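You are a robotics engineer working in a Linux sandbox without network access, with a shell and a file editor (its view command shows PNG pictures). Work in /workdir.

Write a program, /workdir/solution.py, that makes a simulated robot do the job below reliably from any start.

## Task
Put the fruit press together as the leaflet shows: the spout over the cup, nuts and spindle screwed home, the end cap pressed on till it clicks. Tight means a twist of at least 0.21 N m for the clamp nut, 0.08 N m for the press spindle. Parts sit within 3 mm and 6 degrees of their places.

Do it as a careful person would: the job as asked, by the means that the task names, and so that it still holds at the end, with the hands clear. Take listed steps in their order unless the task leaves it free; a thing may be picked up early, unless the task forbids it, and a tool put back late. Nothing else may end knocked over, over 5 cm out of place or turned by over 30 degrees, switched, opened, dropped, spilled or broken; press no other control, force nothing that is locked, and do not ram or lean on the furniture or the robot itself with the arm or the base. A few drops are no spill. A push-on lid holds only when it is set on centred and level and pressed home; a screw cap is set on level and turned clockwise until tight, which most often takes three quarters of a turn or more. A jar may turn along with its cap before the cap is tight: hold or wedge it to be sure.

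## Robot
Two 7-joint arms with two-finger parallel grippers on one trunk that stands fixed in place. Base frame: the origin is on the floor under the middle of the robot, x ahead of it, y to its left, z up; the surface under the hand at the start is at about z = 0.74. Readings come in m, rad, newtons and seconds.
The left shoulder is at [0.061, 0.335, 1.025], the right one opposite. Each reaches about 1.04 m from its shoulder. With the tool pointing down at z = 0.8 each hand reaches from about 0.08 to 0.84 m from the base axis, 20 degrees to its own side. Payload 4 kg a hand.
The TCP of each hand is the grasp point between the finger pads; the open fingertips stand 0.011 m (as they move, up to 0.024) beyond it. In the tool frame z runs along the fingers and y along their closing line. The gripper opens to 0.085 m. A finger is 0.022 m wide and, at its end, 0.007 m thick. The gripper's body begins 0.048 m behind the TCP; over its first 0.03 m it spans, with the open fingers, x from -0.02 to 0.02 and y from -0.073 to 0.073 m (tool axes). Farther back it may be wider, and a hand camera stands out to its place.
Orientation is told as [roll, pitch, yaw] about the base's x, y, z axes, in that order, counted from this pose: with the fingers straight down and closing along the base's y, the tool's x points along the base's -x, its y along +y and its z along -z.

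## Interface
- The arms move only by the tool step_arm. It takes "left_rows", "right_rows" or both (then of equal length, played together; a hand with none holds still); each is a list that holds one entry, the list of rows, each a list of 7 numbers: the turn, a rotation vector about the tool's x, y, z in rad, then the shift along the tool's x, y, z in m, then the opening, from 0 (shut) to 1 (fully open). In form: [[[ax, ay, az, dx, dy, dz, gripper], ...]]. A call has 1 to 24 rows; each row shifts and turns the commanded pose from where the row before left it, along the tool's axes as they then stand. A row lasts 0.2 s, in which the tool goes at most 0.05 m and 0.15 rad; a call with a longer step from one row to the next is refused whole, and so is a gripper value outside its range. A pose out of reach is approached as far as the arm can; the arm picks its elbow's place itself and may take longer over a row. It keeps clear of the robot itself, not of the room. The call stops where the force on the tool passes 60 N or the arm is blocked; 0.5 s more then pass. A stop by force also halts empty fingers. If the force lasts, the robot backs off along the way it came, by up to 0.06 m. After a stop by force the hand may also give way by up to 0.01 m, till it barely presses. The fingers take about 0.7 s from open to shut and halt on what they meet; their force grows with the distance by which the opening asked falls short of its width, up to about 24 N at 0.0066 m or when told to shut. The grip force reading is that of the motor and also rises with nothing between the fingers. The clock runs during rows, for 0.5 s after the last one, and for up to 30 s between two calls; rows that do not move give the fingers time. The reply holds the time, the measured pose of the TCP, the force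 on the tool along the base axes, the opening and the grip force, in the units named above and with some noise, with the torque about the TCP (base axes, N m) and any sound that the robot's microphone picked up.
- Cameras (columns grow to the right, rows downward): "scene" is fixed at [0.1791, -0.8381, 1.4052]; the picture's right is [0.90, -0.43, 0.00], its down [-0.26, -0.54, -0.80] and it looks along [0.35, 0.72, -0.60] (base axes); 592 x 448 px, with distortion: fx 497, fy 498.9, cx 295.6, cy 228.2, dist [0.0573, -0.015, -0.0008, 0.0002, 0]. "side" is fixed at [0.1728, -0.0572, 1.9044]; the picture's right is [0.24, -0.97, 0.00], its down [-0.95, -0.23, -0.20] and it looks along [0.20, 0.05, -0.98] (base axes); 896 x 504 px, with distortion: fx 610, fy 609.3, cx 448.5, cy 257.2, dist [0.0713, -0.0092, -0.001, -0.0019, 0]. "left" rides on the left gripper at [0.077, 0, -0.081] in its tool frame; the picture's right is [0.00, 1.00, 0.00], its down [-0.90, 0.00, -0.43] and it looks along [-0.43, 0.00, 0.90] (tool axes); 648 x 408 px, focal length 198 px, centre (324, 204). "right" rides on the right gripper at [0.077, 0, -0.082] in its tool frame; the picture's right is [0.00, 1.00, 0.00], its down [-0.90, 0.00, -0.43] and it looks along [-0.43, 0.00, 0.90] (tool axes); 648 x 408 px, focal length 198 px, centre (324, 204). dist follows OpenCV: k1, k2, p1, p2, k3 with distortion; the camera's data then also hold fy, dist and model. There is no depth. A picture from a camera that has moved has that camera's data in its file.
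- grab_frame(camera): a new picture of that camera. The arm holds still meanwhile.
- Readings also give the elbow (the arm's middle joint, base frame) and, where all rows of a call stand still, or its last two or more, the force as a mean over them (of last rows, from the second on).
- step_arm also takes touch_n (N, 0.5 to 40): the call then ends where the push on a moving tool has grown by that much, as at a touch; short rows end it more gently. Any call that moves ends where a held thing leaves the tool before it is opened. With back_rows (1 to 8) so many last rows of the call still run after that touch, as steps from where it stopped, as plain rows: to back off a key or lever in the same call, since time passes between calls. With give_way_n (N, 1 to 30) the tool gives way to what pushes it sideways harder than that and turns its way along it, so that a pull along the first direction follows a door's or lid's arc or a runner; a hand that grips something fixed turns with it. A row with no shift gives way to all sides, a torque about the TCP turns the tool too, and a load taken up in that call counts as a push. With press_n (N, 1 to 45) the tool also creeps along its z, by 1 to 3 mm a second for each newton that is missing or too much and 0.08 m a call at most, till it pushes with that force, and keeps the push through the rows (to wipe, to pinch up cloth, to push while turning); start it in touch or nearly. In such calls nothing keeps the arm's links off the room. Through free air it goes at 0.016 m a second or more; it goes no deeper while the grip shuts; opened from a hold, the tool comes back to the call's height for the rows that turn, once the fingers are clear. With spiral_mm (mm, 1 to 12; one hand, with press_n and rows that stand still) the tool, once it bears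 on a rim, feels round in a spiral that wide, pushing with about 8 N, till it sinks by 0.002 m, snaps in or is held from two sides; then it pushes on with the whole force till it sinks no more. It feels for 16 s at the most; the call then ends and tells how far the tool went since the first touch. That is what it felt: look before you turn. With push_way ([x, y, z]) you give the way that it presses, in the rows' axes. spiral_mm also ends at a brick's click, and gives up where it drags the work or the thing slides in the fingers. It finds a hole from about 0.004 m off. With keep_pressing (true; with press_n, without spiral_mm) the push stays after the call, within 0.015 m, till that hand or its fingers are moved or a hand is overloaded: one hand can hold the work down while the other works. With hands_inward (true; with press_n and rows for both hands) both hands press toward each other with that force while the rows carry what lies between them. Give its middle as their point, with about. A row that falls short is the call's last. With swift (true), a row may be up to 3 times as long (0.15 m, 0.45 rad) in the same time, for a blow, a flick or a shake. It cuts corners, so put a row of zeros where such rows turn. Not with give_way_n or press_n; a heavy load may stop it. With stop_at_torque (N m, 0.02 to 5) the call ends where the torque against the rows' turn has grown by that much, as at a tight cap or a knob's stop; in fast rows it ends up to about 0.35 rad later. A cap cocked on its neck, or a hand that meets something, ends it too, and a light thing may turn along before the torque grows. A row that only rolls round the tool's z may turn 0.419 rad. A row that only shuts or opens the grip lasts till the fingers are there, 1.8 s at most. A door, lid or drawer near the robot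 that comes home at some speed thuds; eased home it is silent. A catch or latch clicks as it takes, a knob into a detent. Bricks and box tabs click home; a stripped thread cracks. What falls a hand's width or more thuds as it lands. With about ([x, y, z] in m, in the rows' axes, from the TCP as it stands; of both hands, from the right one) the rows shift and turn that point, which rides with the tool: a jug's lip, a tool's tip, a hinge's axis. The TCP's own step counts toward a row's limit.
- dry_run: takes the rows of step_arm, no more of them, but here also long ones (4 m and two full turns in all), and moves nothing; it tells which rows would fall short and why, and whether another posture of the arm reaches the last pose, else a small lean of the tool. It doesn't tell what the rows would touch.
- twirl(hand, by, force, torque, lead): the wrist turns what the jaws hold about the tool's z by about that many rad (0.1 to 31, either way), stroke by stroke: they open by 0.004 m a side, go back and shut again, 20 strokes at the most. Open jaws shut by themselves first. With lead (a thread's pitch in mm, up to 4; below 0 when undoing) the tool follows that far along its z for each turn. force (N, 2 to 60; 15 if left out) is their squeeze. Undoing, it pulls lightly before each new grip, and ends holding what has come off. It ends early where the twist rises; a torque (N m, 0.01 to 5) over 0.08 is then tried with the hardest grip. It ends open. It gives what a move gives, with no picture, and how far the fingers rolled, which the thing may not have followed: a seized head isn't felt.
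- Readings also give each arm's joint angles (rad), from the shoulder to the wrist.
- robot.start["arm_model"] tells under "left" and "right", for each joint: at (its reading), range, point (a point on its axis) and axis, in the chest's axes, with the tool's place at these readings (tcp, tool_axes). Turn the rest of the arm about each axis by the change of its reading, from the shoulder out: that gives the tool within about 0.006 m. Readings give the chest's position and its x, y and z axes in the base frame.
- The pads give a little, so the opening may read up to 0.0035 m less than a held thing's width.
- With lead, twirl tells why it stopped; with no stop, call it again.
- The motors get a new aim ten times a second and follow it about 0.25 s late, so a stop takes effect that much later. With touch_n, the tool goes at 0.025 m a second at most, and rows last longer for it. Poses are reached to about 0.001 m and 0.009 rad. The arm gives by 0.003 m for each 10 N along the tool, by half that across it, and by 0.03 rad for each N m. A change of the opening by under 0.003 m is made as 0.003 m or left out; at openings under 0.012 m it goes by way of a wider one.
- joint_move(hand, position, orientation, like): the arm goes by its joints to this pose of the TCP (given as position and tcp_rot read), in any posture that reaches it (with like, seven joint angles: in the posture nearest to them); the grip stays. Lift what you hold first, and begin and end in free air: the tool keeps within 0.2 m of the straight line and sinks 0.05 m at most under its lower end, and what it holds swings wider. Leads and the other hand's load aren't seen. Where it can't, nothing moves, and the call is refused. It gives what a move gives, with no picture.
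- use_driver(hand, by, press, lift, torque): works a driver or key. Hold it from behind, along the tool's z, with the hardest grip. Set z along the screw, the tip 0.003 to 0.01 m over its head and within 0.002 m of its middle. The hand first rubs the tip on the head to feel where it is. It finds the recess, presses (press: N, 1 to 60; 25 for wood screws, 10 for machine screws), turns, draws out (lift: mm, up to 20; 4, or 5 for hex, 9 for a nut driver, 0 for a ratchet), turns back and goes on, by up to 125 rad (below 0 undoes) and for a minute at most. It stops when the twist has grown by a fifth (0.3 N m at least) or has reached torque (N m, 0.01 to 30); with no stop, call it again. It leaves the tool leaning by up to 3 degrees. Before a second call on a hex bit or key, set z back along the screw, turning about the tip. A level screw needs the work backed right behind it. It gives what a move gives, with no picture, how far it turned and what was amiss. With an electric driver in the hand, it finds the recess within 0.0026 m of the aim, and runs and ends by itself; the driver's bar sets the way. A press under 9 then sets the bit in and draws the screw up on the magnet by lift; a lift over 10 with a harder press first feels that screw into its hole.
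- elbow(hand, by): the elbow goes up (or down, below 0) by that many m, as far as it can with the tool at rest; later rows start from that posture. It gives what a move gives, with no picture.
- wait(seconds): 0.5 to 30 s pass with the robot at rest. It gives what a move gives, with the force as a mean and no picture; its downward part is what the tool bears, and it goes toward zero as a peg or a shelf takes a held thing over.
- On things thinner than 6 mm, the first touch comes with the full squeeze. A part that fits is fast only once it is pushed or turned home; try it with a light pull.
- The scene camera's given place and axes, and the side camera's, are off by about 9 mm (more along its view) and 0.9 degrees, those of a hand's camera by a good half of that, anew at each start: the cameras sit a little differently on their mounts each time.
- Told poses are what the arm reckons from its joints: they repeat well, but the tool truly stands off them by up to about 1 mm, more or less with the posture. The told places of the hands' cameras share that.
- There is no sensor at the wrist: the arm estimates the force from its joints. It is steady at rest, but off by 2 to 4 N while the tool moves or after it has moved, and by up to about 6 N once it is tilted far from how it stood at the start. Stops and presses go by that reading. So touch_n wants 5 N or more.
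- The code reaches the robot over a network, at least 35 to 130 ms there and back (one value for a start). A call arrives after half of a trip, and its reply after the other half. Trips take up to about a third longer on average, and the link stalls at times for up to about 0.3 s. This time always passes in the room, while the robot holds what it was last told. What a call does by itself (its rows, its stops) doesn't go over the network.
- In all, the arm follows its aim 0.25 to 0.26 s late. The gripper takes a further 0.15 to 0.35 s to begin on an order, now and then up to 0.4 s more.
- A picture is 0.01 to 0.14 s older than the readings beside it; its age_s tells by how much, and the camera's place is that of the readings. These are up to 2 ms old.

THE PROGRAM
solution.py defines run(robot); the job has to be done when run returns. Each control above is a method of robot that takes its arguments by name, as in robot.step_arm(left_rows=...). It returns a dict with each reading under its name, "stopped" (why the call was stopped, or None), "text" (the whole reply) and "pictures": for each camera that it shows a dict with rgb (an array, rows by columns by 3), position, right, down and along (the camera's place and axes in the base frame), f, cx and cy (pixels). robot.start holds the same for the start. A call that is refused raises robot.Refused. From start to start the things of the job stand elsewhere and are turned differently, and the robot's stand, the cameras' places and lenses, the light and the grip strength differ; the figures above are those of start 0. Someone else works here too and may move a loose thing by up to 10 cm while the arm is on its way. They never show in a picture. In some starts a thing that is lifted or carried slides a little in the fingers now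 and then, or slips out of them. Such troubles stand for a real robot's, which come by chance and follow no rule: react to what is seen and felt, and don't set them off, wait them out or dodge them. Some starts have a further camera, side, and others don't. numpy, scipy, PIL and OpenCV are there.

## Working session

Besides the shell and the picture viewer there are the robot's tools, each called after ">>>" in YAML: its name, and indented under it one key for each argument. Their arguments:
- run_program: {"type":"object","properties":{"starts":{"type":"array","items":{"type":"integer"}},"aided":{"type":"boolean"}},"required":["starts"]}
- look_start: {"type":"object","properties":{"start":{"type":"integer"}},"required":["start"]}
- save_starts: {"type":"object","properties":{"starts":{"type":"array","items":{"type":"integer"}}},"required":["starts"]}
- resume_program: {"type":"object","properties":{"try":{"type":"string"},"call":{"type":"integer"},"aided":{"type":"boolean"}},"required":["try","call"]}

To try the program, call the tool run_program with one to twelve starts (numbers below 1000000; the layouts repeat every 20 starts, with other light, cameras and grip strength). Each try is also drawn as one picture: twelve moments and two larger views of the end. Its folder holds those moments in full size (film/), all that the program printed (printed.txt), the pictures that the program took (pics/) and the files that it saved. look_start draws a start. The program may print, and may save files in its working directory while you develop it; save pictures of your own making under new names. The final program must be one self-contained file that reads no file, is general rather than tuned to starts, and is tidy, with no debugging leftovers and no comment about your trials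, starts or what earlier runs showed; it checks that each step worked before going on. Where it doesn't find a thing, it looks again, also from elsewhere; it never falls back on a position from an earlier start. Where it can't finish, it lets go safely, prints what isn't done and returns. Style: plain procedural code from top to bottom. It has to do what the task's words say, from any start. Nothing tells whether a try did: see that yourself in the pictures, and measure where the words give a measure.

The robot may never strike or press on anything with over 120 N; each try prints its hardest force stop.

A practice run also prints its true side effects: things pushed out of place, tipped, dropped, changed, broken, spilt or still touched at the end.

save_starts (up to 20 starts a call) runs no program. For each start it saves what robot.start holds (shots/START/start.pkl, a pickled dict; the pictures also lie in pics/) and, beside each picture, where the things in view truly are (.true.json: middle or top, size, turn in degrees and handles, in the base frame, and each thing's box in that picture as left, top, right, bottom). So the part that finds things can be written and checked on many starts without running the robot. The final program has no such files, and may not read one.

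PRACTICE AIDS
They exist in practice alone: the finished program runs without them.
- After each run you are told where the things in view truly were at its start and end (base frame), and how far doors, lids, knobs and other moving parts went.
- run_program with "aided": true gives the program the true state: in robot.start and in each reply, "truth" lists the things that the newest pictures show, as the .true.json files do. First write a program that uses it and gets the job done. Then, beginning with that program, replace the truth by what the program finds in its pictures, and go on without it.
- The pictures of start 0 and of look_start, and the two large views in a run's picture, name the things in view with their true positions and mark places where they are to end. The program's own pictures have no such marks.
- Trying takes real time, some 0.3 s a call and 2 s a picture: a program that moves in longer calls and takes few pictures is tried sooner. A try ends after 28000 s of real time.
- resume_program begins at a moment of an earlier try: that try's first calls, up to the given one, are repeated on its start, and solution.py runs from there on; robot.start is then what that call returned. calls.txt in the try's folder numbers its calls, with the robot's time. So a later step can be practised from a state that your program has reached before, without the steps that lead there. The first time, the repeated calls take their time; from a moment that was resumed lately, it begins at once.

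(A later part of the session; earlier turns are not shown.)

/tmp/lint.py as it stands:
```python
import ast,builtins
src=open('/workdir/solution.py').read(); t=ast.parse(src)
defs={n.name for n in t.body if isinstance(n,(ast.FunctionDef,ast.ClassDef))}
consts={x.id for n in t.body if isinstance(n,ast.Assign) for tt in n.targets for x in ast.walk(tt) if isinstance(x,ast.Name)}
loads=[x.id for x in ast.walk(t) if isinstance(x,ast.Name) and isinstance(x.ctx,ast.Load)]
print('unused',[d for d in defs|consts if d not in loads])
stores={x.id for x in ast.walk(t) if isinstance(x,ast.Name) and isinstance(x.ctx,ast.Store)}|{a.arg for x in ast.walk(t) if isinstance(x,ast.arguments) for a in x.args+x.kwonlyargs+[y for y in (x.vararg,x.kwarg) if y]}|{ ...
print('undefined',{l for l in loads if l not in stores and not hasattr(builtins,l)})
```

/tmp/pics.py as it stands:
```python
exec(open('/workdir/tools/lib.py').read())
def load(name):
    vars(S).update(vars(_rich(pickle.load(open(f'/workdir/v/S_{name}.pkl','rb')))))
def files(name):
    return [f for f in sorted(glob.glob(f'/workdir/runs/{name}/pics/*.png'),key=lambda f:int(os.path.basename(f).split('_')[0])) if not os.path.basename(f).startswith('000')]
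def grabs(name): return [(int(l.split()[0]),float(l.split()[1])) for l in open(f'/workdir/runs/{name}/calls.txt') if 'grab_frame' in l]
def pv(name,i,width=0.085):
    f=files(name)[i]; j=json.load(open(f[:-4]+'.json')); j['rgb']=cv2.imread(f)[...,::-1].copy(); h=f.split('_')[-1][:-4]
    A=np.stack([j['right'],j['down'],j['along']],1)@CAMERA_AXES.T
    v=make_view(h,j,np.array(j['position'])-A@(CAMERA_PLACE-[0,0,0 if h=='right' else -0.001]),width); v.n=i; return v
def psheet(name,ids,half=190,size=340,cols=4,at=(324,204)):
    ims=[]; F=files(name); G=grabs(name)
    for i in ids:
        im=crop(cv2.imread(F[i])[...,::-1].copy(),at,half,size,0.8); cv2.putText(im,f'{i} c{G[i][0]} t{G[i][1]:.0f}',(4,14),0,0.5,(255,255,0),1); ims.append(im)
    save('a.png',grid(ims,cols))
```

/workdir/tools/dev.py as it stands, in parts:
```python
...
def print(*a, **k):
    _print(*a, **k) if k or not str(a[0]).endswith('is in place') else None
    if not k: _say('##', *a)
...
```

>>> run_program:
  starts: [142,144,147,149,150,165]

```text
start 142: the program ran to its end; ended at 1794 s after 824 calls; force stops 0; side effects: none; picture: runs/039_start142/film.png
truly, at the start (base frame, m): press base middle [0.443, 0.144, 0.837], turned -89.0 degrees; juice cup middle [0.438, -0.242, 0.768], turned 90.0 degrees; juice tray middle [0.473, 0.58, 0.764], turned -130.0 degrees; press basket middle [0.498, 0.413, 0.777], turned 113.0 degrees; strainer disc middle [0.334, 0.417, 0.76], turned 86.0 degrees; plunger middle [0.309, 0.525, 0.785], turned 7.0 degrees; yoke bar middle [0.51, -0.14, 0.758], turned -90.0 degrees; hand wheel middle [0.385, -0.366, 0.746], turned 174.0 degrees; spacer sleeve middle [0.272, 0.226, 0.77], turned -11.0 degrees; thick washer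 middle [0.301, 0.285, 0.744], turned 169.0 degrees; spacer sleeve middle [0.438, -0.095, 0.78], turned 90.0 degrees; thick washer middle [0.378, -0.086, 0.754], turned 81.0 degrees; press spindle middle [0.454, -0.135, 0.764], turned -49.0 degrees; end cap middle [0.399, -0.189, 0.759], turned 35.0 degrees; clamp nut middle [0.283, -0.167, 0.759], turned 170.0 degrees; clamp nut middle [0.235, -0.229, 0.749], turned 14.0 degrees
truly, at the end (base frame, m): press base middle [0.443, 0.144, 0.837], turned -89.0 degrees; juice cup middle [0.381, 0.142, 0.773], turned 77.0 degrees; juice tray middle [0.459, 0.144, 0.802], turned -88.0 degrees; press basket middle [0.473, 0.145, 0.827], turned 54.0 degrees; strainer disc middle [0.472, 0.145, 0.81], turned 43.0 degrees; plunger middle [0.473, 0.145, 0.839], turned -67.0 degrees; yoke bar middle [0.473, 0.144, 0.903], turned -88.0 degrees; hand wheel middle [0.473, 0.144, 0.933], turned -151.0 degrees; spacer sleeve middle [0.47, 0.226, 0.865], turned 8.0 degrees; thick washer middle [0.475, 0.063, 0.915], turned 140.0 degrees; spacer sleeve middle [0.475, 0.063, 0.865], turned 108.0 degrees; thick washer middle [0.472, 0.227, 0.915], turned 128.0 degrees; press spindle middle [0.473, 0.144, 0.912], turned 150.0 degrees; end cap middle [0.473, 0.144, 0.948], turned -8.0 degrees; clamp nut middle [0.471, 0.227, 0.928], turned -158.0 degrees; clamp nut middle [0.475, 0.063, 0.928], turned 120.0 degrees
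the cup is in place
the tray is in place
the basket is not where it was
the basket is in place
the strainer is in place
the plunger is in place
the sleeve is in place
the sleeve is in place
the yoke is in place
the washer is in place
the washer is in place
the nut is in place
the nut is not between the fingers
the nut is in place
something is in the way of the fingers beside the spindle
no way to take the spindle was found
the fingers did not shut on the spindle as they should
something is in the way of the fingers beside the spindle
the spindle is in place
the wheel is in place
the cap is in place

start 144: the program ran to its end; ended at 1495 s after 697 calls; force stops 0; side effects: none; picture: runs/039_start144/film.png
truly, at the start (base frame, m): press base middle [0.44, 0.096, 0.837], turned -156.0 degrees; juice cup middle [0.488, -0.292, 0.768], turned 90.0 degrees; juice tray middle [0.602, 0.495, 0.763], turned -115.0 degrees; press basket middle [0.498, 0.307, 0.777], turned -157.0 degrees; strainer disc middle [0.338, 0.313, 0.76], turned -50.0 degrees; plunger middle [0.357, 0.46, 0.785], turned 3.0 degrees; yoke bar middle [0.56, -0.19, 0.758], turned -90.0 degrees; hand wheel middle [0.474, -0.405, 0.746], turned 103.0 degrees; spacer sleeve middle [0.38, -0.259, 0.78], turned -26.0 degrees; thick washer middle [0.709, -0.268, 0.744], turned 66.0 degrees; spacer sleeve middle [0.47, -0.14, 0.78], turned -147.0 degrees; thick washer middle [0.42, -0.145, 0.754], turned 90.0 degrees; press spindle middle [0.449, -0.212, 0.764], turned 97.0 degrees; end cap middle [0.496, -0.182, 0.759], turned -167.0 degrees; clamp nut middle [0.321, -0.145, 0.759], turned -142.0 degrees; clamp nut middle [0.287, -0.281, 0.749], turned -127.0 degrees
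truly, at the end (base frame, m): press base middle [0.44, 0.096, 0.837], turned -156.0 degrees; juice cup middle [0.414, 0.153, 0.773], turned 130.0 degrees; juice tray middle [0.447, 0.082, 0.802], turned -156.0 degrees; press basket middle [0.452, 0.07, 0.827], turned 170.0 degrees; strainer disc middle [0.453, 0.071, 0.81], turned -41.0 degrees; plunger middle [0.453, 0.069, 0.839], turned -63.0 degrees; yoke bar middle [0.452, 0.069, 0.903], turned -156.0 degrees; hand wheel middle [0.452, 0.069, 0.933], turned 156.0 degrees; spacer sleeve middle [0.377, 0.036, 0.865], turned 14.0 degrees; thick washer middle [0.378, 0.036, 0.915], turned 121.0 degrees; spacer sleeve middle [0.527, 0.102, 0.865], turned -126.0 degrees; thick washer middle [0.526, 0.102, 0.915], turned 130.0 degrees; press spindle middle [0.452, 0.069, 0.912], turned -91.0 degrees; end cap middle [0.452, 0.069, 0.948], turned 157.0 degrees; clamp nut middle [0.527, 0.102, 0.928], turned -120.0 degrees; clamp nut middle [0.377, 0.035, 0.928], turned 179.0 degrees
the cup is in place
the tray is in place
the basket is in place
the strainer is in place
the plunger is in place
the sleeve is in place
the sleeve is in place
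the yoke is in place
the washer is in place
the washer is in place
the nut is in place
the nut is in place
the spindle is in place
the wheel is in place
the cap is in place

start 147: the program ran to its end; ended at 1459 s after 672 calls; force stops 0; side effects: none; picture: runs/039_start147/film.png
truly, at the start (base frame, m): press base middle [0.492, 0.017, 0.837], turned -96.0 degrees; juice cup middle [0.488, -0.392, 0.768], turned 90.0 degrees; juice tray middle [0.506, 0.458, 0.759], turned -150.0 degrees; press basket middle [0.556, 0.233, 0.777], turned -105.0 degrees; strainer disc middle [0.33, 0.258, 0.76], turned 66.0 degrees; plunger middle [0.36, 0.394, 0.785], turned -170.0 degrees; yoke bar middle [0.56, -0.29, 0.758], turned -90.0 degrees; hand wheel middle [0.306, -0.276, 0.756], turned 83.0 degrees; spacer sleeve middle [0.346, -0.055, 0.77], turned 110.0 degrees; thick washer middle [0.346, 0.046, 0.744], turned -32.0 degrees; spacer sleeve middle [0.488, -0.245, 0.78], turned 90.0 degrees; thick washer middle [0.399, -0.249, 0.754], turned 165.0 degrees; press spindle middle [0.461, -0.303, 0.764], turned 15.0 degrees; end cap middle [0.393, -0.292, 0.759], turned 122.0 degrees; clamp nut middle [0.292, 0.025, 0.749], turned 110.0 degrees; clamp nut middle [0.382, -0.457, 0.749], turned 172.0 degrees
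truly, at the end (base frame, m): press base middle [0.492, 0.017, 0.837], turned -96.0 degrees; juice cup middle [0.43, 0.024, 0.773], turned 175.0 degrees; juice tray middle [0.508, 0.016, 0.802], turned -96.0 degrees; press basket middle [0.522, 0.015, 0.827], turned -124.0 degrees; strainer disc middle [0.522, 0.015, 0.81], turned 46.0 degrees; plunger middle [0.521, 0.014, 0.839], turned 139.0 degrees; yoke bar middle [0.522, 0.015, 0.903], turned -96.0 degrees; hand wheel middle [0.522, 0.015, 0.933], turned 162.0 degrees; spacer sleeve middle [0.53, 0.096, 0.865], turned 136.0 degrees; thick washer middle [0.53, 0.096, 0.915], turned -44.0 degrees; spacer sleeve middle [0.514, -0.068, 0.865], turned 93.0 degrees; thick washer middle [0.514, -0.068, 0.915], turned 136.0 degrees; press spindle middle [0.522, 0.015, 0.912], turned 157.0 degrees; end cap middle [0.522, 0.015, 0.948], turned 161.0 degrees; clamp nut middle [0.514, -0.067, 0.928], turned 56.0 degrees; clamp nut middle [0.53, 0.096, 0.928], turned -77.0 degrees
the cup is in place
the tray is in place
the basket is in place
the strainer is in place
the plunger is in place
the sleeve is in place
the sleeve is in place
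the yoke is in place
the washer is in place
the washer is in place
the nut is in place
the nut is in place
the spindle is in place
the wheel is in place
the cap is in place

start 149: the program ran to its end; ended at 1482 s after 671 calls; force stops 0; side effects: none; picture: runs/039_start149/film.png
truly, at the start (base frame, m): press base middle [0.419, 0.063, 0.837], turned -13.0 degrees; juice cup middle [0.488, -0.342, 0.768], turned 90.0 degrees; juice tray middle [0.561, 0.42, 0.764], turned -86.0 degrees; press basket middle [0.537, 0.262, 0.777], turned -101.0 degrees; strainer disc middle [0.389, 0.265, 0.76], turned 61.0 degrees; plunger middle [0.382, 0.417, 0.785], turned 87.0 degrees; yoke bar middle [0.56, -0.24, 0.758], turned -90.0 degrees; hand wheel middle [0.395, -0.383, 0.755], turned -109.0 degrees; spacer sleeve middle [0.602, -0.078, 0.77], turned -37.0 degrees; thick washer middle [0.312, -0.426, 0.744], turned -48.0 degrees; spacer sleeve middle [0.506, -0.184, 0.78], turned -83.0 degrees; thick washer middle [0.422, -0.184, 0.754], turned -103.0 degrees; press spindle middle [0.458, -0.285, 0.764], turned -134.0 degrees; end cap middle [0.412, -0.289, 0.759], turned -124.0 degrees; clamp nut middle [0.484, -0.089, 0.751], turned -73.0 degrees; clamp nut middle [0.342, -0.271, 0.759], turned 67.0 degrees
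truly, at the end (base frame, m): press base middle [0.419, 0.063, 0.837], turned -13.0 degrees; juice cup middle [0.404, 0.002, 0.773], turned -179.0 degrees; juice tray middle [0.423, 0.079, 0.802], turned -14.0 degrees; press basket middle [0.426, 0.092, 0.827], turned -131.0 degrees; strainer disc middle [0.426, 0.092, 0.81], turned 17.0 degrees; plunger middle [0.425, 0.092, 0.839], turned 43.0 degrees; yoke bar middle [0.426, 0.093, 0.903], turned 167.0 degrees; hand wheel middle [0.426, 0.093, 0.933], turned -1.0 degrees; spacer sleeve middle [0.506, 0.074, 0.865], turned -35.0 degrees; thick washer middle [0.346, 0.112, 0.915], turned 75.0 degrees; spacer sleeve middle [0.347, 0.111, 0.865], turned -37.0 degrees; thick washer middle [0.506, 0.074, 0.915], turned -71.0 degrees; press spindle middle [0.426, 0.093, 0.912], turned -127.0 degrees; end cap middle [0.426, 0.093, 0.948], turned -77.0 degrees; clamp nut middle [0.346, 0.111, 0.928], turned -71.0 degrees; clamp nut middle [0.506, 0.074, 0.928], turned 86.0 degrees
the cup is in place
the tray is in place
the basket is in place
the strainer is in place
the plunger is in place
the sleeve is in place
the sleeve is in place
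the yoke is in place
the washer is in place
the washer is in place
the nut is in place
the nut is in place
the spindle is in place
the wheel is in place
the cap is in place

start 150: the program ran to its end; ended at 1321 s after 607 calls; force stops 0; side effects: none; picture: runs/039_start150/film.png
truly, at the start (base frame, m): press base middle [0.53, 0.028, 0.837], turned -91.0 degrees; juice cup middle [0.538, -0.342, 0.768], turned 90.0 degrees; juice tray middle [0.609, 0.436, 0.764], turned -133.0 degrees; press basket middle [0.587, 0.285, 0.777], turned 91.0 degrees; strainer disc middle [0.485, 0.278, 0.76], turned 97.0 degrees; plunger middle [0.41, 0.45, 0.785], turned 134.0 degrees; yoke bar middle [0.605, -0.282, 0.758], turned -94.0 degrees; hand wheel middle [0.379, -0.337, 0.756], turned 73.0 degrees; spacer sleeve middle [0.353, -0.407, 0.77], turned -147.0 degrees; thick washer middle [0.343, 0.014, 0.744], turned 57.0 degrees; spacer sleeve middle [0.538, -0.195, 0.78], turned 90.0 degrees; thick washer middle [0.47, -0.195, 0.754], turned 90.0 degrees; press spindle middle [0.538, -0.265, 0.787], turned 90.0 degrees; end cap middle [0.481, -0.237, 0.759], turned 151.0 degrees; clamp nut middle [0.381, 0.106, 0.749], turned -77.0 degrees; clamp nut middle [0.385, -0.169, 0.759], turned 24.0 degrees
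truly, at the end (base frame, m): press base middle [0.53, 0.028, 0.837], turned -91.0 degrees; juice cup middle [0.466, 0.029, 0.773], turned 178.0 degrees; juice tray middle [0.546, 0.028, 0.802], turned -91.0 degrees; press basket middle [0.56, 0.028, 0.827], turned 60.0 degrees; strainer disc middle [0.56, 0.027, 0.81], turned 66.0 degrees; plunger middle [0.56, 0.028, 0.839], turned 88.0 degrees; yoke bar middle [0.559, 0.028, 0.903], turned -91.0 degrees; hand wheel middle [0.559, 0.027, 0.933], turned 104.0 degrees; spacer sleeve middle [0.561, 0.11, 0.865], turned 141.0 degrees; thick washer middle [0.562, 0.109, 0.915], turned 71.0 degrees; spacer sleeve middle [0.558, -0.055, 0.865], turned 95.0 degrees; thick washer middle [0.559, -0.055, 0.915], turned 53.0 degrees; press spindle middle [0.559, 0.028, 0.912], turned 105.0 degrees; end cap middle [0.559, 0.028, 0.948], turned 165.0 degrees; clamp nut middle [0.561, 0.11, 0.928], turned -93.0 degrees; clamp nut middle [0.558, -0.054, 0.928], turned 0.0 degrees
the cup is in place
the tray is in place
the basket is in place
the strainer is in place
the plunger is in place
the sleeve is in place
the sleeve is in place
the yoke is in place
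the washer is in place
the washer is in place
the nut is in place
the nut is in place
the spindle is in place
the wheel is in place
the cap is in place

start 165: the program ran to its end; ended at 1558 s after 724 calls; force stops 0; side effects: none; picture: runs/039_start165/film.png
truly, at the start (base frame, m): press base middle [0.569, 0.102, 0.837], turned -89.0 degrees; juice cup middle [0.588, -0.292, 0.768], turned 90.0 degrees; juice tray middle [0.699, 0.491, 0.76], turned 65.0 degrees; press basket middle [0.656, 0.289, 0.777], turned -54.0 degrees; strainer disc middle [0.434, 0.29, 0.76], turned 24.0 degrees; plunger middle [0.447, 0.438, 0.785], turned -93.0 degrees; yoke bar middle [0.66, -0.19, 0.758], turned -90.0 degrees; hand wheel middle [0.468, -0.336, 0.754], turned 73.0 degrees; spacer sleeve middle [0.435, -0.011, 0.77], turned -99.0 degrees; thick washer middle [0.404, -0.293, 0.751], turned 152.0 degrees; spacer sleeve middle [0.584, -0.131, 0.78], turned 126.0 degrees; thick washer middle [0.489, -0.157, 0.754], turned 153.0 degrees; press spindle middle [0.525, -0.248, 0.764], turned -4.0 degrees; end cap middle [0.508, -0.212, 0.759], turned 90.0 degrees; clamp nut middle [0.389, 0.137, 0.749], turned -82.0 degrees; clamp nut middle [0.387, -0.142, 0.749], turned -40.0 degrees
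truly, at the end (base frame, m): press base middle [0.569, 0.102, 0.837], turned -89.0 degrees; juice cup middle [0.506, 0.1, 0.773], turned 77.0 degrees; juice tray middle [0.585, 0.102, 0.802], turned -89.0 degrees; press basket middle [0.599, 0.102, 0.827], turned -83.0 degrees; strainer disc middle [0.6, 0.102, 0.81], turned -5.0 degrees; plunger middle [0.6, 0.102, 0.839], turned -137.0 degrees; yoke bar middle [0.599, 0.102, 0.903], turned -89.0 degrees; hand wheel middle [0.599, 0.102, 0.933], turned 156.0 degrees; spacer sleeve middle [0.598, 0.184, 0.865], turned -70.0 degrees; thick washer middle [0.601, 0.021, 0.915], turned -64.0 degrees; spacer sleeve middle [0.601, 0.02, 0.865], turned 141.0 degrees; thick washer middle [0.597, 0.185, 0.915], turned -170.0 degrees; press spindle middle [0.599, 0.102, 0.912], turned -150.0 degrees; end cap middle [0.599, 0.102, 0.948], turned 106.0 degrees; clamp nut middle [0.601, 0.02, 0.928], turned -99.0 degrees; clamp nut middle [0.597, 0.184, 0.928], turned 100.0 degrees
the cup is in place
the tray is in place
the basket is in place
the strainer is in place
the plunger is in place
the sleeve is in place
the sleeve is in place
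the yoke is in place
the washer is in place
the washer is in place
the nut is in place
the nut is in place
the spindle is in place
the wheel is in place
the cap is in place
```

```bash
cd /workdir; python - <<'EOF'
exec(open('/tmp/pics.py').read())
n='039_start142'; G=grabs(n); print(len(G))
ids=[i for i,g in enumerate(G) if 1240<g[1]<1640]; print([(i,round(G[i][1])) for i in ids])
EOF
grep twirl runs/039_start142/calls.txt | tr '\n' ';'
```

```text
207
[(145, 1242), (146, 1244), (147, 1247), (148, 1249), (149, 1256), (150, 1262), (151, 1271), (152, 1273), (153, 1276), (154, 1278), (155, 1280), (156, 1294), (157, 1297), (158, 1299), (159, 1301), (160, 1308), (161, 1314), (162, 1321), (163, 1324), (164, 1326), (165, 1328), (166, 1352), (167, 1356), (168, 1358), (169, 1364), (170, 1390), (171, 1393), (172, 1395), (173, 1397), (174, 1436), (175, 1441), (176, 1443), (177, 1451), (178, 1466), (179, 1469), (180, 1475), (181, 1477), (182, 1480), (183, 1482), (184, 1485), (185, 1489), (186, 1491), (187, 1628), (188, 1630)]
442 736.0 s twirl;443 797.9 s twirl;444 851.9 s twirl;510 1011.5 s twirl;511 1072.4 s twirl;512 1137.3 s twirl;712 1558.9 s twirl;713 1622.1 s twirl;
```

View /workdir/runs/039_start142/film.png

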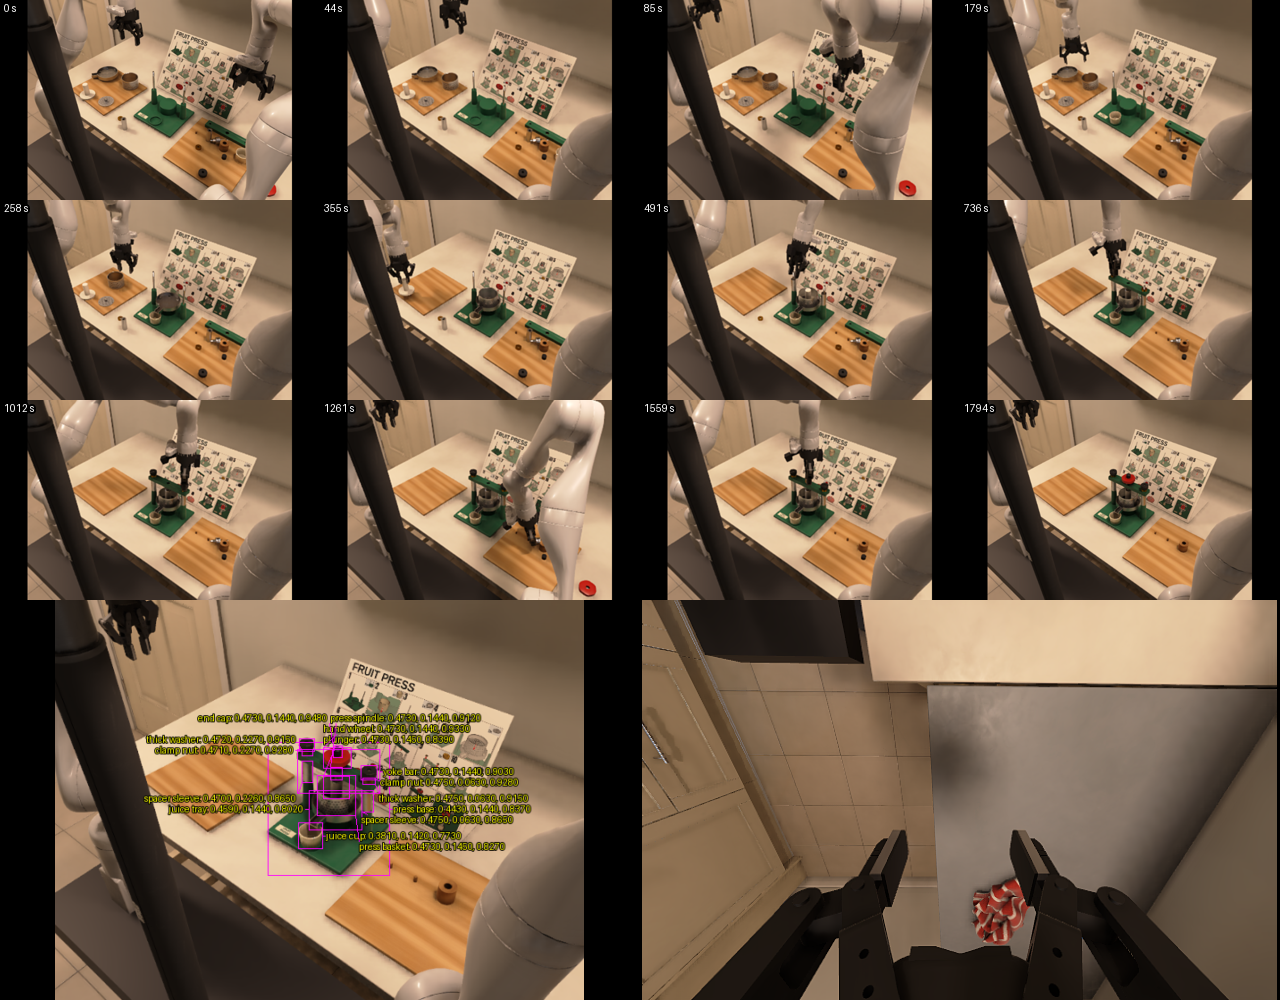

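```bash
cd /workdir && md5sum solution.py && cat src/*.py | md5sum && wc -l solution.py && python /tmp/lint.py | tail -5
```

```text
778392585a6dd964838190c427656ca8  solution.py
778392585a6dd964838190c427656ca8  -
2080 solution.py
unused ['run']
undefined {'np', 'least_squares', 'cKDTree', 'itertools', 'Rotation', 'cv2'}
```

>>> run_program:
  starts: [151,152,153,154,155,156]
  aided: false

```text
start 151: the program ran to its end; ended at 1570 s after 733 calls; force stops 0; side effects: none; picture: runs/040_start151/film.png
truly, at the start (base frame, m): press base middle [0.435, 0.09, 0.837], turned -88.0 degrees; juice cup middle [0.438, -0.292, 0.768], turned 90.0 degrees; juice tray middle [0.474, 0.541, 0.762], turned -10.0 degrees; press basket middle [0.51, 0.282, 0.777], turned 58.0 degrees; strainer disc middle [0.259, 0.187, 0.75], turned 73.0 degrees; plunger middle [0.3, 0.477, 0.785], turned 1.0 degrees; yoke bar middle [0.51, -0.19, 0.758], turned -90.0 degrees; hand wheel middle [0.325, -0.346, 0.752], turned 52.0 degrees; spacer sleeve middle [0.408, -0.103, 0.78], turned 18.0 degrees; thick washer middle [0.495, -0.318, 0.754], turned 50.0 degrees; spacer sleeve middle [0.408, -0.163, 0.78], turned -40.0 degrees; thick washer middle [0.35, -0.157, 0.754], turned 97.0 degrees; press spindle middle [0.403, -0.223, 0.764], turned 179.0 degrees; end cap middle [0.357, -0.229, 0.759], turned 1.0 degrees; clamp nut middle [0.259, -0.062, 0.759], turned -144.0 degrees; clamp nut middle [0.242, 0.044, 0.749], turned -99.0 degrees
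truly, at the end (base frame, m): press base middle [0.435, 0.09, 0.837], turned -88.0 degrees; juice cup middle [0.372, 0.088, 0.773], turned 92.0 degrees; juice tray middle [0.452, 0.091, 0.802], turned -88.0 degrees; press basket middle [0.465, 0.091, 0.827], turned 31.0 degrees; strainer disc middle [0.465, 0.092, 0.81], turned 42.0 degrees; plunger middle [0.464, 0.091, 0.839], turned -57.0 degrees; yoke bar middle [0.466, 0.091, 0.903], turned -89.0 degrees; hand wheel middle [0.465, 0.091, 0.933], turned 130.0 degrees; spacer sleeve middle [0.467, 0.009, 0.865], turned 23.0 degrees; thick washer middle [0.463, 0.172, 0.915], turned 98.0 degrees; spacer sleeve middle [0.463, 0.172, 0.865], turned -5.0 degrees; thick washer middle [0.468, 0.009, 0.915], turned 114.0 degrees; press spindle middle [0.466, 0.091, 0.912], turned -170.0 degrees; end cap middle [0.466, 0.091, 0.948], turned 32.0 degrees; clamp nut middle [0.467, 0.009, 0.928], turned -146.0 degrees; clamp nut middle [0.463, 0.173, 0.928], turned -87.0 degrees
the cup is in place
the tray is not where it was
the tray is in place
the basket is in place
the strainer is in place
the plunger is in place
the sleeve is in place
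the sleeve is in place
the yoke is in place
the washer is in place
the washer is in place
the nut is in place
the nut is in place
the right arm fell short of its goal
the spindle is in place
the wheel is in place
the cap is in place

start 152: the program ran to its end; ended at 1534 s after 706 calls; force stops 0; side effects: none; picture: runs/040_start152/film.png
truly, at the start (base frame, m): press base middle [0.456, 0.037, 0.837], turned 2.0 degrees; juice cup middle [0.447, -0.328, 0.768], turned 92.0 degrees; juice tray middle [0.542, 0.476, 0.759], turned 89.0 degrees; press basket middle [0.534, 0.338, 0.777], turned 60.0 degrees; strainer disc middle [0.33, 0.333, 0.76], turned 153.0 degrees; plunger middle [0.368, 0.46, 0.785], turned 126.0 degrees; yoke bar middle [0.514, -0.223, 0.758], turned -88.0 degrees; hand wheel middle [0.273, -0.423, 0.746], turned -5.0 degrees; spacer sleeve middle [0.458, -0.425, 0.77], turned 174.0 degrees; thick washer middle [0.27, 0.135, 0.744], turned -43.0 degrees; spacer sleeve middle [0.441, -0.181, 0.78], turned 92.0 degrees; thick washer middle [0.346, -0.185, 0.754], turned 179.0 degrees; press spindle middle [0.396, -0.187, 0.764], turned 34.0 degrees; end cap middle [0.363, -0.251, 0.759], turned 92.0 degrees; clamp nut middle [0.254, -0.28, 0.751], turned -152.0 degrees; clamp nut middle [0.262, -0.029, 0.749], turned -141.0 degrees
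truly, at the end (base frame, m): press base middle [0.456, 0.037, 0.837], turned 2.0 degrees; juice cup middle [0.459, -0.026, 0.773], turned 110.0 degrees; juice tray middle [0.455, 0.053, 0.802], turned 2.0 degrees; press basket middle [0.455, 0.067, 0.827], turned 31.0 degrees; strainer disc middle [0.455, 0.067, 0.81], turned 110.0 degrees; plunger middle [0.455, 0.067, 0.839], turned 84.0 degrees; yoke bar middle [0.455, 0.067, 0.903], turned -178.0 degrees; hand wheel middle [0.455, 0.067, 0.933], turned 86.0 degrees; spacer sleeve middle [0.373, 0.064, 0.865], turned -125.0 degrees; thick washer middle [0.373, 0.064, 0.915], turned -66.0 degrees; spacer sleeve middle [0.537, 0.07, 0.865], turned 130.0 degrees; thick washer middle [0.537, 0.07, 0.915], turned 174.0 degrees; press spindle middle [0.455, 0.067, 0.912], turned 85.0 degrees; end cap middle [0.455, 0.067, 0.948], turned 124.0 degrees; clamp nut middle [0.373, 0.064, 0.928], turned -119.0 degrees; clamp nut middle [0.537, 0.07, 0.928], turned -128.0 degrees
the cup is in place
the tray is in place
the basket is in place
the strainer is in place
the plunger is in place
the sleeve is in place
the right hand has met something (stopped in row 2 (right hand): the held thing left the tool; the commanded pose is now the measured one)
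the sleeve has slipped out of the fingers
the sleeve is in place
the yoke is in place
the washer is in place
the washer is in place
the nut is in place
the nut is in place
the spindle is in place
the wheel is in place
the cap is in place

start 153: the program ran to its end; ended at 1513 s after 715 calls; force stops 0; side effects: none; picture: runs/040_start153/film.png
truly, at the start (base frame, m): press base middle [0.433, 0.101, 0.837], turned 95.0 degrees; juice cup middle [0.488, -0.292, 0.768], turned 90.0 degrees; juice tray middle [0.587, 0.522, 0.762], turned 68.0 degrees; press basket middle [0.539, 0.341, 0.777], turned 92.0 degrees; strainer disc middle [0.329, 0.314, 0.76], turned 60.0 degrees; plunger middle [0.37, 0.452, 0.785], turned 123.0 degrees; yoke bar middle [0.56, -0.19, 0.758], turned -90.0 degrees; hand wheel middle [0.413, -0.402, 0.746], turned -100.0 degrees; spacer sleeve middle [0.578, 0.232, 0.77], turned -156.0 degrees; thick washer middle [0.318, -0.278, 0.754], turned 160.0 degrees; spacer sleeve middle [0.489, -0.178, 0.78], turned -49.0 degrees; thick washer middle [0.391, -0.165, 0.754], turned -120.0 degrees; press spindle middle [0.461, -0.232, 0.764], turned -46.0 degrees; end cap middle [0.408, -0.212, 0.759], turned 90.0 degrees; clamp nut middle [0.319, -0.342, 0.753], turned 77.0 degrees; clamp nut middle [0.498, -0.384, 0.749], turned 65.0 degrees
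truly, at the end (base frame, m): press base middle [0.433, 0.101, 0.837], turned 95.0 degrees; juice cup middle [0.496, 0.108, 0.773], turned -177.0 degrees; juice tray middle [0.418, 0.1, 0.802], turned 95.0 degrees; press basket middle [0.404, 0.099, 0.827], turned 50.0 degrees; strainer disc middle [0.403, 0.1, 0.81], turned 50.0 degrees; plunger middle [0.403, 0.098, 0.839], turned 66.0 degrees; yoke bar middle [0.403, 0.099, 0.903], turned -85.0 degrees; hand wheel middle [0.403, 0.098, 0.933], turned -46.0 degrees; spacer sleeve middle [0.395, 0.18, 0.865], turned -166.0 degrees; thick washer middle [0.41, 0.017, 0.915], turned 180.0 degrees; spacer sleeve middle [0.411, 0.017, 0.865], turned -16.0 degrees; thick washer middle [0.395, 0.18, 0.915], turned -94.0 degrees; press spindle middle [0.403, 0.099, 0.912], turned -169.0 degrees; end cap middle [0.403, 0.099, 0.948], turned 125.0 degrees; clamp nut middle [0.396, 0.18, 0.928], turned -138.0 degrees; clamp nut middle [0.411, 0.017, 0.928], turned 96.0 degrees
the cup is in place
the tray is in place
the basket is in place
the strainer is in place
the plunger is in place
the sleeve is in place
the sleeve is in place
the yoke is in place
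the washer is in place
the washer is in place
the nut is in place
the nut is in place
the spindle is in place
the wheel is in place
the cap is in place

start 154: the program ran to its end; ended at 1575 s after 773 calls; force stops 0; side effects: none; picture: runs/040_start154/film.png
truly, at the start (base frame, m): press base middle [0.553, 0.095, 0.837], turned -95.0 degrees; juice cup middle [0.588, -0.292, 0.768], turned 90.0 degrees; juice tray middle [0.643, 0.512, 0.764], turned 5.0 degrees; press basket middle [0.661, 0.327, 0.777], turned -4.0 degrees; strainer disc middle [0.539, 0.323, 0.76], turned -49.0 degrees; plunger middle [0.468, 0.479, 0.785], turned -26.0 degrees; yoke bar middle [0.66, -0.19, 0.758], turned -90.0 degrees; hand wheel middle [0.421, -0.395, 0.746], turned 140.0 degrees; spacer sleeve middle [0.413, 0.072, 0.77], turned -85.0 degrees; thick washer middle [0.507, -0.371, 0.744], turned -25.0 degrees; spacer sleeve middle [0.588, -0.145, 0.78], turned 90.0 degrees; thick washer middle [0.491, -0.175, 0.754], turned 45.0 degrees; press spindle middle [0.567, -0.187, 0.764], turned 7.0 degrees; end cap middle [0.527, -0.237, 0.759], turned -36.0 degrees; clamp nut middle [0.477, -0.062, 0.759], turned 99.0 degrees; clamp nut middle [0.623, -0.375, 0.749], turned -58.0 degrees
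truly, at the end (base frame, m): press base middle [0.553, 0.095, 0.837], turned -95.0 degrees; juice cup middle [0.491, 0.101, 0.773], turned 145.0 degrees; juice tray middle [0.569, 0.093, 0.802], turned -95.0 degrees; press basket middle [0.583, 0.092, 0.827], turned -39.0 degrees; strainer disc middle [0.583, 0.092, 0.81], turned -84.0 degrees; plunger middle [0.583, 0.092, 0.839], turned -77.0 degrees; yoke bar middle [0.584, 0.092, 0.903], turned 85.0 degrees; hand wheel middle [0.584, 0.092, 0.933], turned 174.0 degrees; spacer sleeve middle [0.591, 0.174, 0.865], turned -76.0 degrees; thick washer middle [0.591, 0.174, 0.915], turned 105.0 degrees; spacer sleeve middle [0.576, 0.01, 0.865], turned 100.0 degrees; thick washer middle [0.576, 0.01, 0.915], turned 69.0 degrees; press spindle middle [0.584, 0.092, 0.912], turned 168.0 degrees; end cap middle [0.584, 0.092, 0.948], turned 3.0 degrees; clamp nut middle [0.576, 0.01, 0.928], turned 89.0 degrees; clamp nut middle [0.591, 0.174, 0.928], turned 34.0 degrees
the cup is not where it was
the cup is in place
the tray is in place
the basket is in place
the strainer is in place
the plunger is in place
the sleeve is in place
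the sleeve is in place
the yoke is in place
the washer is in place
the washer is in place
the nut is in place
the nut is in place
the spindle is in place
the wheel is in place
the cap is in place

start 155: the program ran to its end; ended at 1484 s after 668 calls; force stops 0; side effects: none; picture: runs/040_start155/film.png
truly, at the start (base frame, m): press base middle [0.55, 0.036, 0.837], turned -97.0 degrees; juice cup middle [0.538, -0.342, 0.768], turned 90.0 degrees; juice tray middle [0.617, 0.468, 0.763], turned 20.0 degrees; press basket middle [0.623, 0.252, 0.777], turned 2.0 degrees; strainer disc middle [0.369, 0.143, 0.75], turned -113.0 degrees; plunger middle [0.421, 0.368, 0.785], turned 27.0 degrees; yoke bar middle [0.61, -0.24, 0.758], turned -90.0 degrees; hand wheel middle [0.356, -0.329, 0.756], turned 102.0 degrees; spacer sleeve middle [0.406, -0.422, 0.75], turned 2.0 degrees; thick washer middle [0.332, 0.055, 0.744], turned 162.0 degrees; spacer sleeve middle [0.458, -0.208, 0.78], turned 51.0 degrees; thick washer middle [0.443, -0.254, 0.754], turned 46.0 degrees; press spindle middle [0.538, -0.265, 0.787], turned 90.0 degrees; end cap middle [0.484, -0.26, 0.759], turned -107.0 degrees; clamp nut middle [0.546, -0.412, 0.749], turned -98.0 degrees; clamp nut middle [0.394, -0.014, 0.749], turned 165.0 degrees
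truly, at the end (base frame, m): press base middle [0.55, 0.036, 0.837], turned -97.0 degrees; juice cup middle [0.487, 0.043, 0.773], turned 158.0 degrees; juice tray middle [0.566, 0.034, 0.802], turned -98.0 degrees; press basket middle [0.58, 0.032, 0.827], turned -19.0 degrees; strainer disc middle [0.581, 0.032, 0.81], turned -136.0 degrees; plunger middle [0.58, 0.032, 0.839], turned -10.0 degrees; yoke bar middle [0.58, 0.032, 0.903], turned -97.0 degrees; hand wheel middle [0.58, 0.032, 0.933], turned 59.0 degrees; spacer sleeve middle [0.59, 0.113, 0.865], turned 148.0 degrees; thick washer middle [0.59, 0.113, 0.915], turned 179.0 degrees; spacer sleeve middle [0.57, -0.05, 0.865], turned 58.0 degrees; thick washer middle [0.57, -0.049, 0.915], turned 44.0 degrees; press spindle middle [0.58, 0.032, 0.912], turned 115.0 degrees; end cap middle [0.58, 0.032, 0.948], turned -84.0 degrees; clamp nut middle [0.57, -0.049, 0.928], turned -1.0 degrees; clamp nut middle [0.59, 0.114, 0.928], turned 174.0 degrees
the cup is in place
the tray is in place
the basket is in place
the strainer is in place
the plunger is in place
the sleeve is in place
the sleeve is in place
the yoke is in place
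the washer is in place
the washer is in place
the nut is in place
the nut is in place
the spindle is in place
the wheel is in place
the cap is in place

start 156: the program ran to its end; ended at 1356 s after 617 calls; force stops 0; side effects: none; picture: runs/040_start156/film.png
truly, at the start (base frame, m): press base middle [0.412, 0.083, 0.837], turned -87.0 degrees; juice cup middle [0.418, -0.291, 0.768], turned -28.0 degrees; juice tray middle [0.513, 0.525, 0.761], turned 36.0 degrees; press basket middle [0.485, 0.307, 0.777], turned -35.0 degrees; strainer disc middle [0.274, 0.291, 0.76], turned 116.0 degrees; plunger middle [0.304, 0.454, 0.785], turned 90.0 degrees; yoke bar middle [0.51, -0.19, 0.758], turned -90.0 degrees; hand wheel middle [0.325, -0.291, 0.756], turned -9.0 degrees; spacer sleeve middle [0.369, -0.055, 0.78], turned -11.0 degrees; thick washer middle [0.236, -0.286, 0.744], turned -37.0 degrees; spacer sleeve middle [0.443, -0.175, 0.78], turned -98.0 degrees; thick washer middle [0.352, -0.166, 0.754], turned -74.0 degrees; press spindle middle [0.438, -0.215, 0.787], turned 90.0 degrees; end cap middle [0.358, -0.212, 0.759], turned 90.0 degrees; clamp nut middle [0.27, 0.096, 0.749], turned 171.0 degrees; clamp nut middle [0.229, -0.004, 0.749], turned 87.0 degrees
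truly, at the end (base frame, m): press base middle [0.412, 0.083, 0.837], turned -87.0 degrees; juice cup middle [0.35, 0.08, 0.773], turned -10.0 degrees; juice tray middle [0.428, 0.084, 0.802], turned -87.0 degrees; press basket middle [0.443, 0.085, 0.827], turned -62.0 degrees; strainer disc middle [0.443, 0.085, 0.81], turned 88.0 degrees; plunger middle [0.442, 0.085, 0.839], turned 33.0 degrees; yoke bar middle [0.442, 0.085, 0.903], turned -87.0 degrees; hand wheel middle [0.442, 0.085, 0.933], turned 8.0 degrees; spacer sleeve middle [0.438, 0.166, 0.865], turned 20.0 degrees; thick washer middle [0.439, 0.166, 0.915], turned -69.0 degrees; spacer sleeve middle [0.446, 0.002, 0.865], turned -65.0 degrees; thick washer middle [0.447, 0.003, 0.915], turned -63.0 degrees; press spindle middle [0.442, 0.085, 0.912], turned 124.0 degrees; end cap middle [0.442, 0.085, 0.948], turned 122.0 degrees; clamp nut middle [0.446, 0.003, 0.928], turned 178.0 degrees; clamp nut middle [0.438, 0.166, 0.928], turned 100.0 degrees
the cup is in place
the tray is in place
the basket is in place
the strainer is in place
the plunger is in place
the sleeve is in place
the sleeve is in place
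the yoke is in place
the washer is in place
the washer is in place
the nut is in place
the nut is in place
the spindle is in place
the wheel is in place
the cap is in place
```

```bash
cd /workdir && md5sum solution.py && ls runs | tail -15 && ls runs/040_start152 && cat runs/040_start152/printed.txt && ls runs/040_start152/film
```

```text
778392585a6dd964838190c427656ca8  solution.py
036_start148
037_start148
038_start140
039_start142
039_start144
039_start147
039_start149
039_start150
039_start165
040_start151
040_start152
040_start153
040_start154
040_start155
040_start156
calls.txt
film
film.png
pics
printed.txt
solution.py
the cup is in place
the tray is in place
the basket is in place
the strainer is in place
the plunger is in place
the sleeve is in place
the right hand has met something (stopped in row 2 (right hand): the held thing left the tool; the commanded pose is now the measured one)
the sleeve has slipped out of the fingers
the sleeve is in place
the yoke is in place
the washer is in place
the washer is in place
the nut is in place
the nut is in place
the spindle is in place
the wheel is in place
the cap is in place
00_0s.png
01_36s.png
02_72s.png
03_161s.png
04_226s.png
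05_317s.png
06_439s.png
07_614s.png
08_901s.png
09_1159s.png
10_1360s.png
11_1534s.png
```

View /workdir/runs/040_start152/film.png

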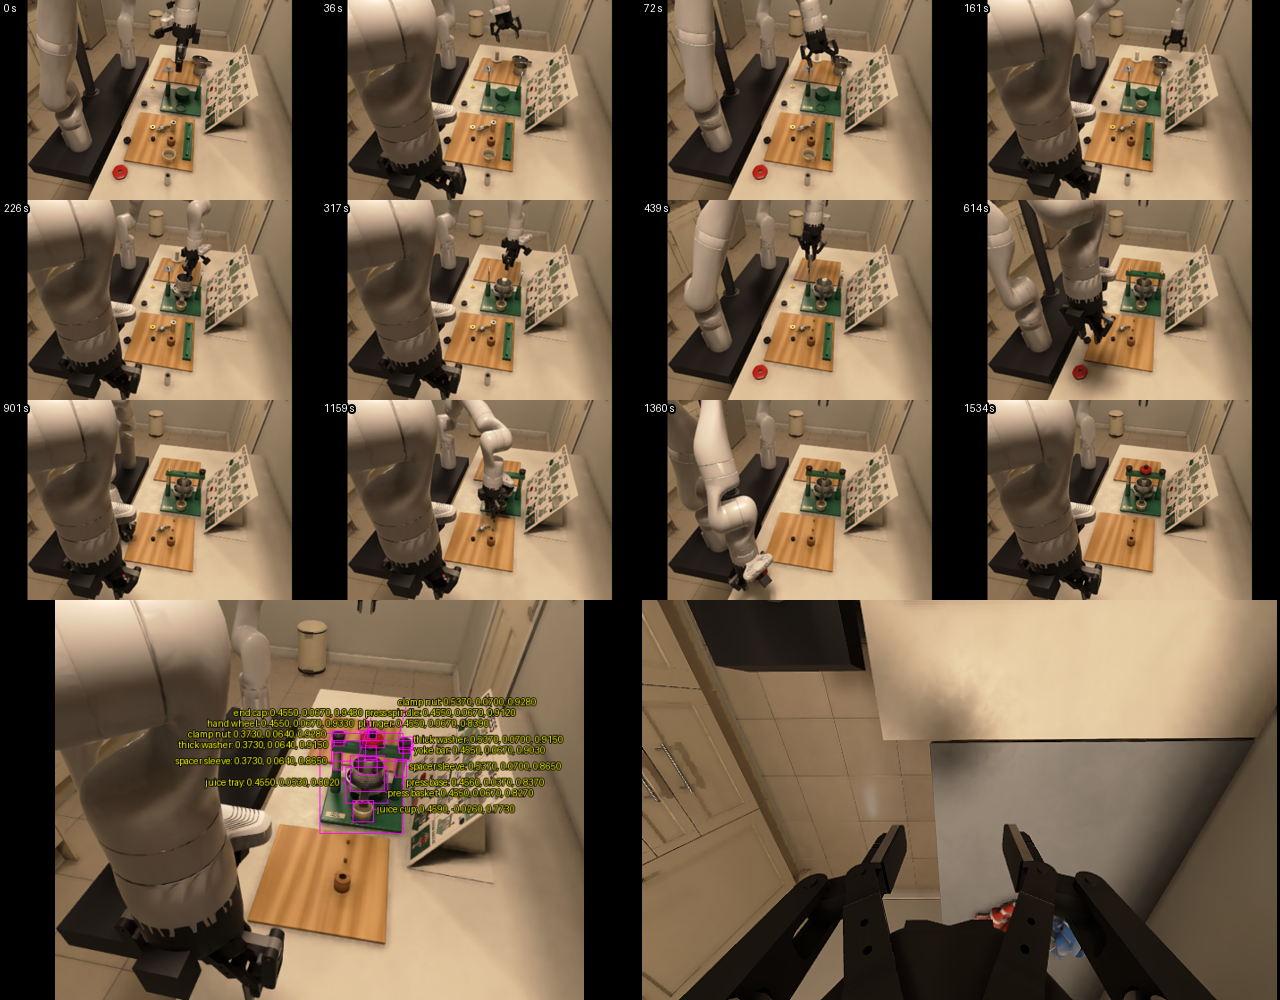

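```bash
cd /workdir && for r in runs/039_start* runs/040_start*; do echo "== $r $(md5sum < $r/solution.py | cut -c1-8)"; grep -v "is in place" $r/printed.txt; done; echo; grep -n "twirl" runs/040_start152/calls.txt | cut -c1-260; echo; sed -n 1,3p runs/040_start152/calls.txt | cut -c1-300; grep -n "left the tool" runs/040_start152/calls.txt | cut -c1-300
```

```text
== runs/039_start142 77839258
the basket is not where it was
the nut is not between the fingers
something is in the way of the fingers beside the spindle
no way to take the spindle was found
the fingers did not shut on the spindle as they should
something is in the way of the fingers beside the spindle
== runs/039_start144 77839258
== runs/039_start147 77839258
== runs/039_start149 77839258
== runs/039_start150 77839258
== runs/039_start165 77839258
== runs/040_start151 77839258
the tray is not where it was
the right arm fell short of its goal
== runs/040_start152 77839258
the right hand has met something (stopped in row 2 (right hand): the held thing left the tool; the commanded pose is now the measured one)
the sleeve has slipped out of the fingers
== runs/040_start153 77839258
== runs/040_start154 77839258
the cup is not where it was
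== runs/040_start155 77839258
== runs/040_start156 77839258

456:456 718.7 s twirl
457:457 779.0 s twirl
458:458 855.3 s twirl
459:459 867.5 s twirl
497:497 979.3 s twirl
498:498 1040.3 s twirl
499:499 1096.0 s twirl
570:570 1290.7 s twirl
571:571 1343.9 s twirl

1 1.0 s step_arm
2 4.0 s joint_move
3 5.0 s step_arm
```

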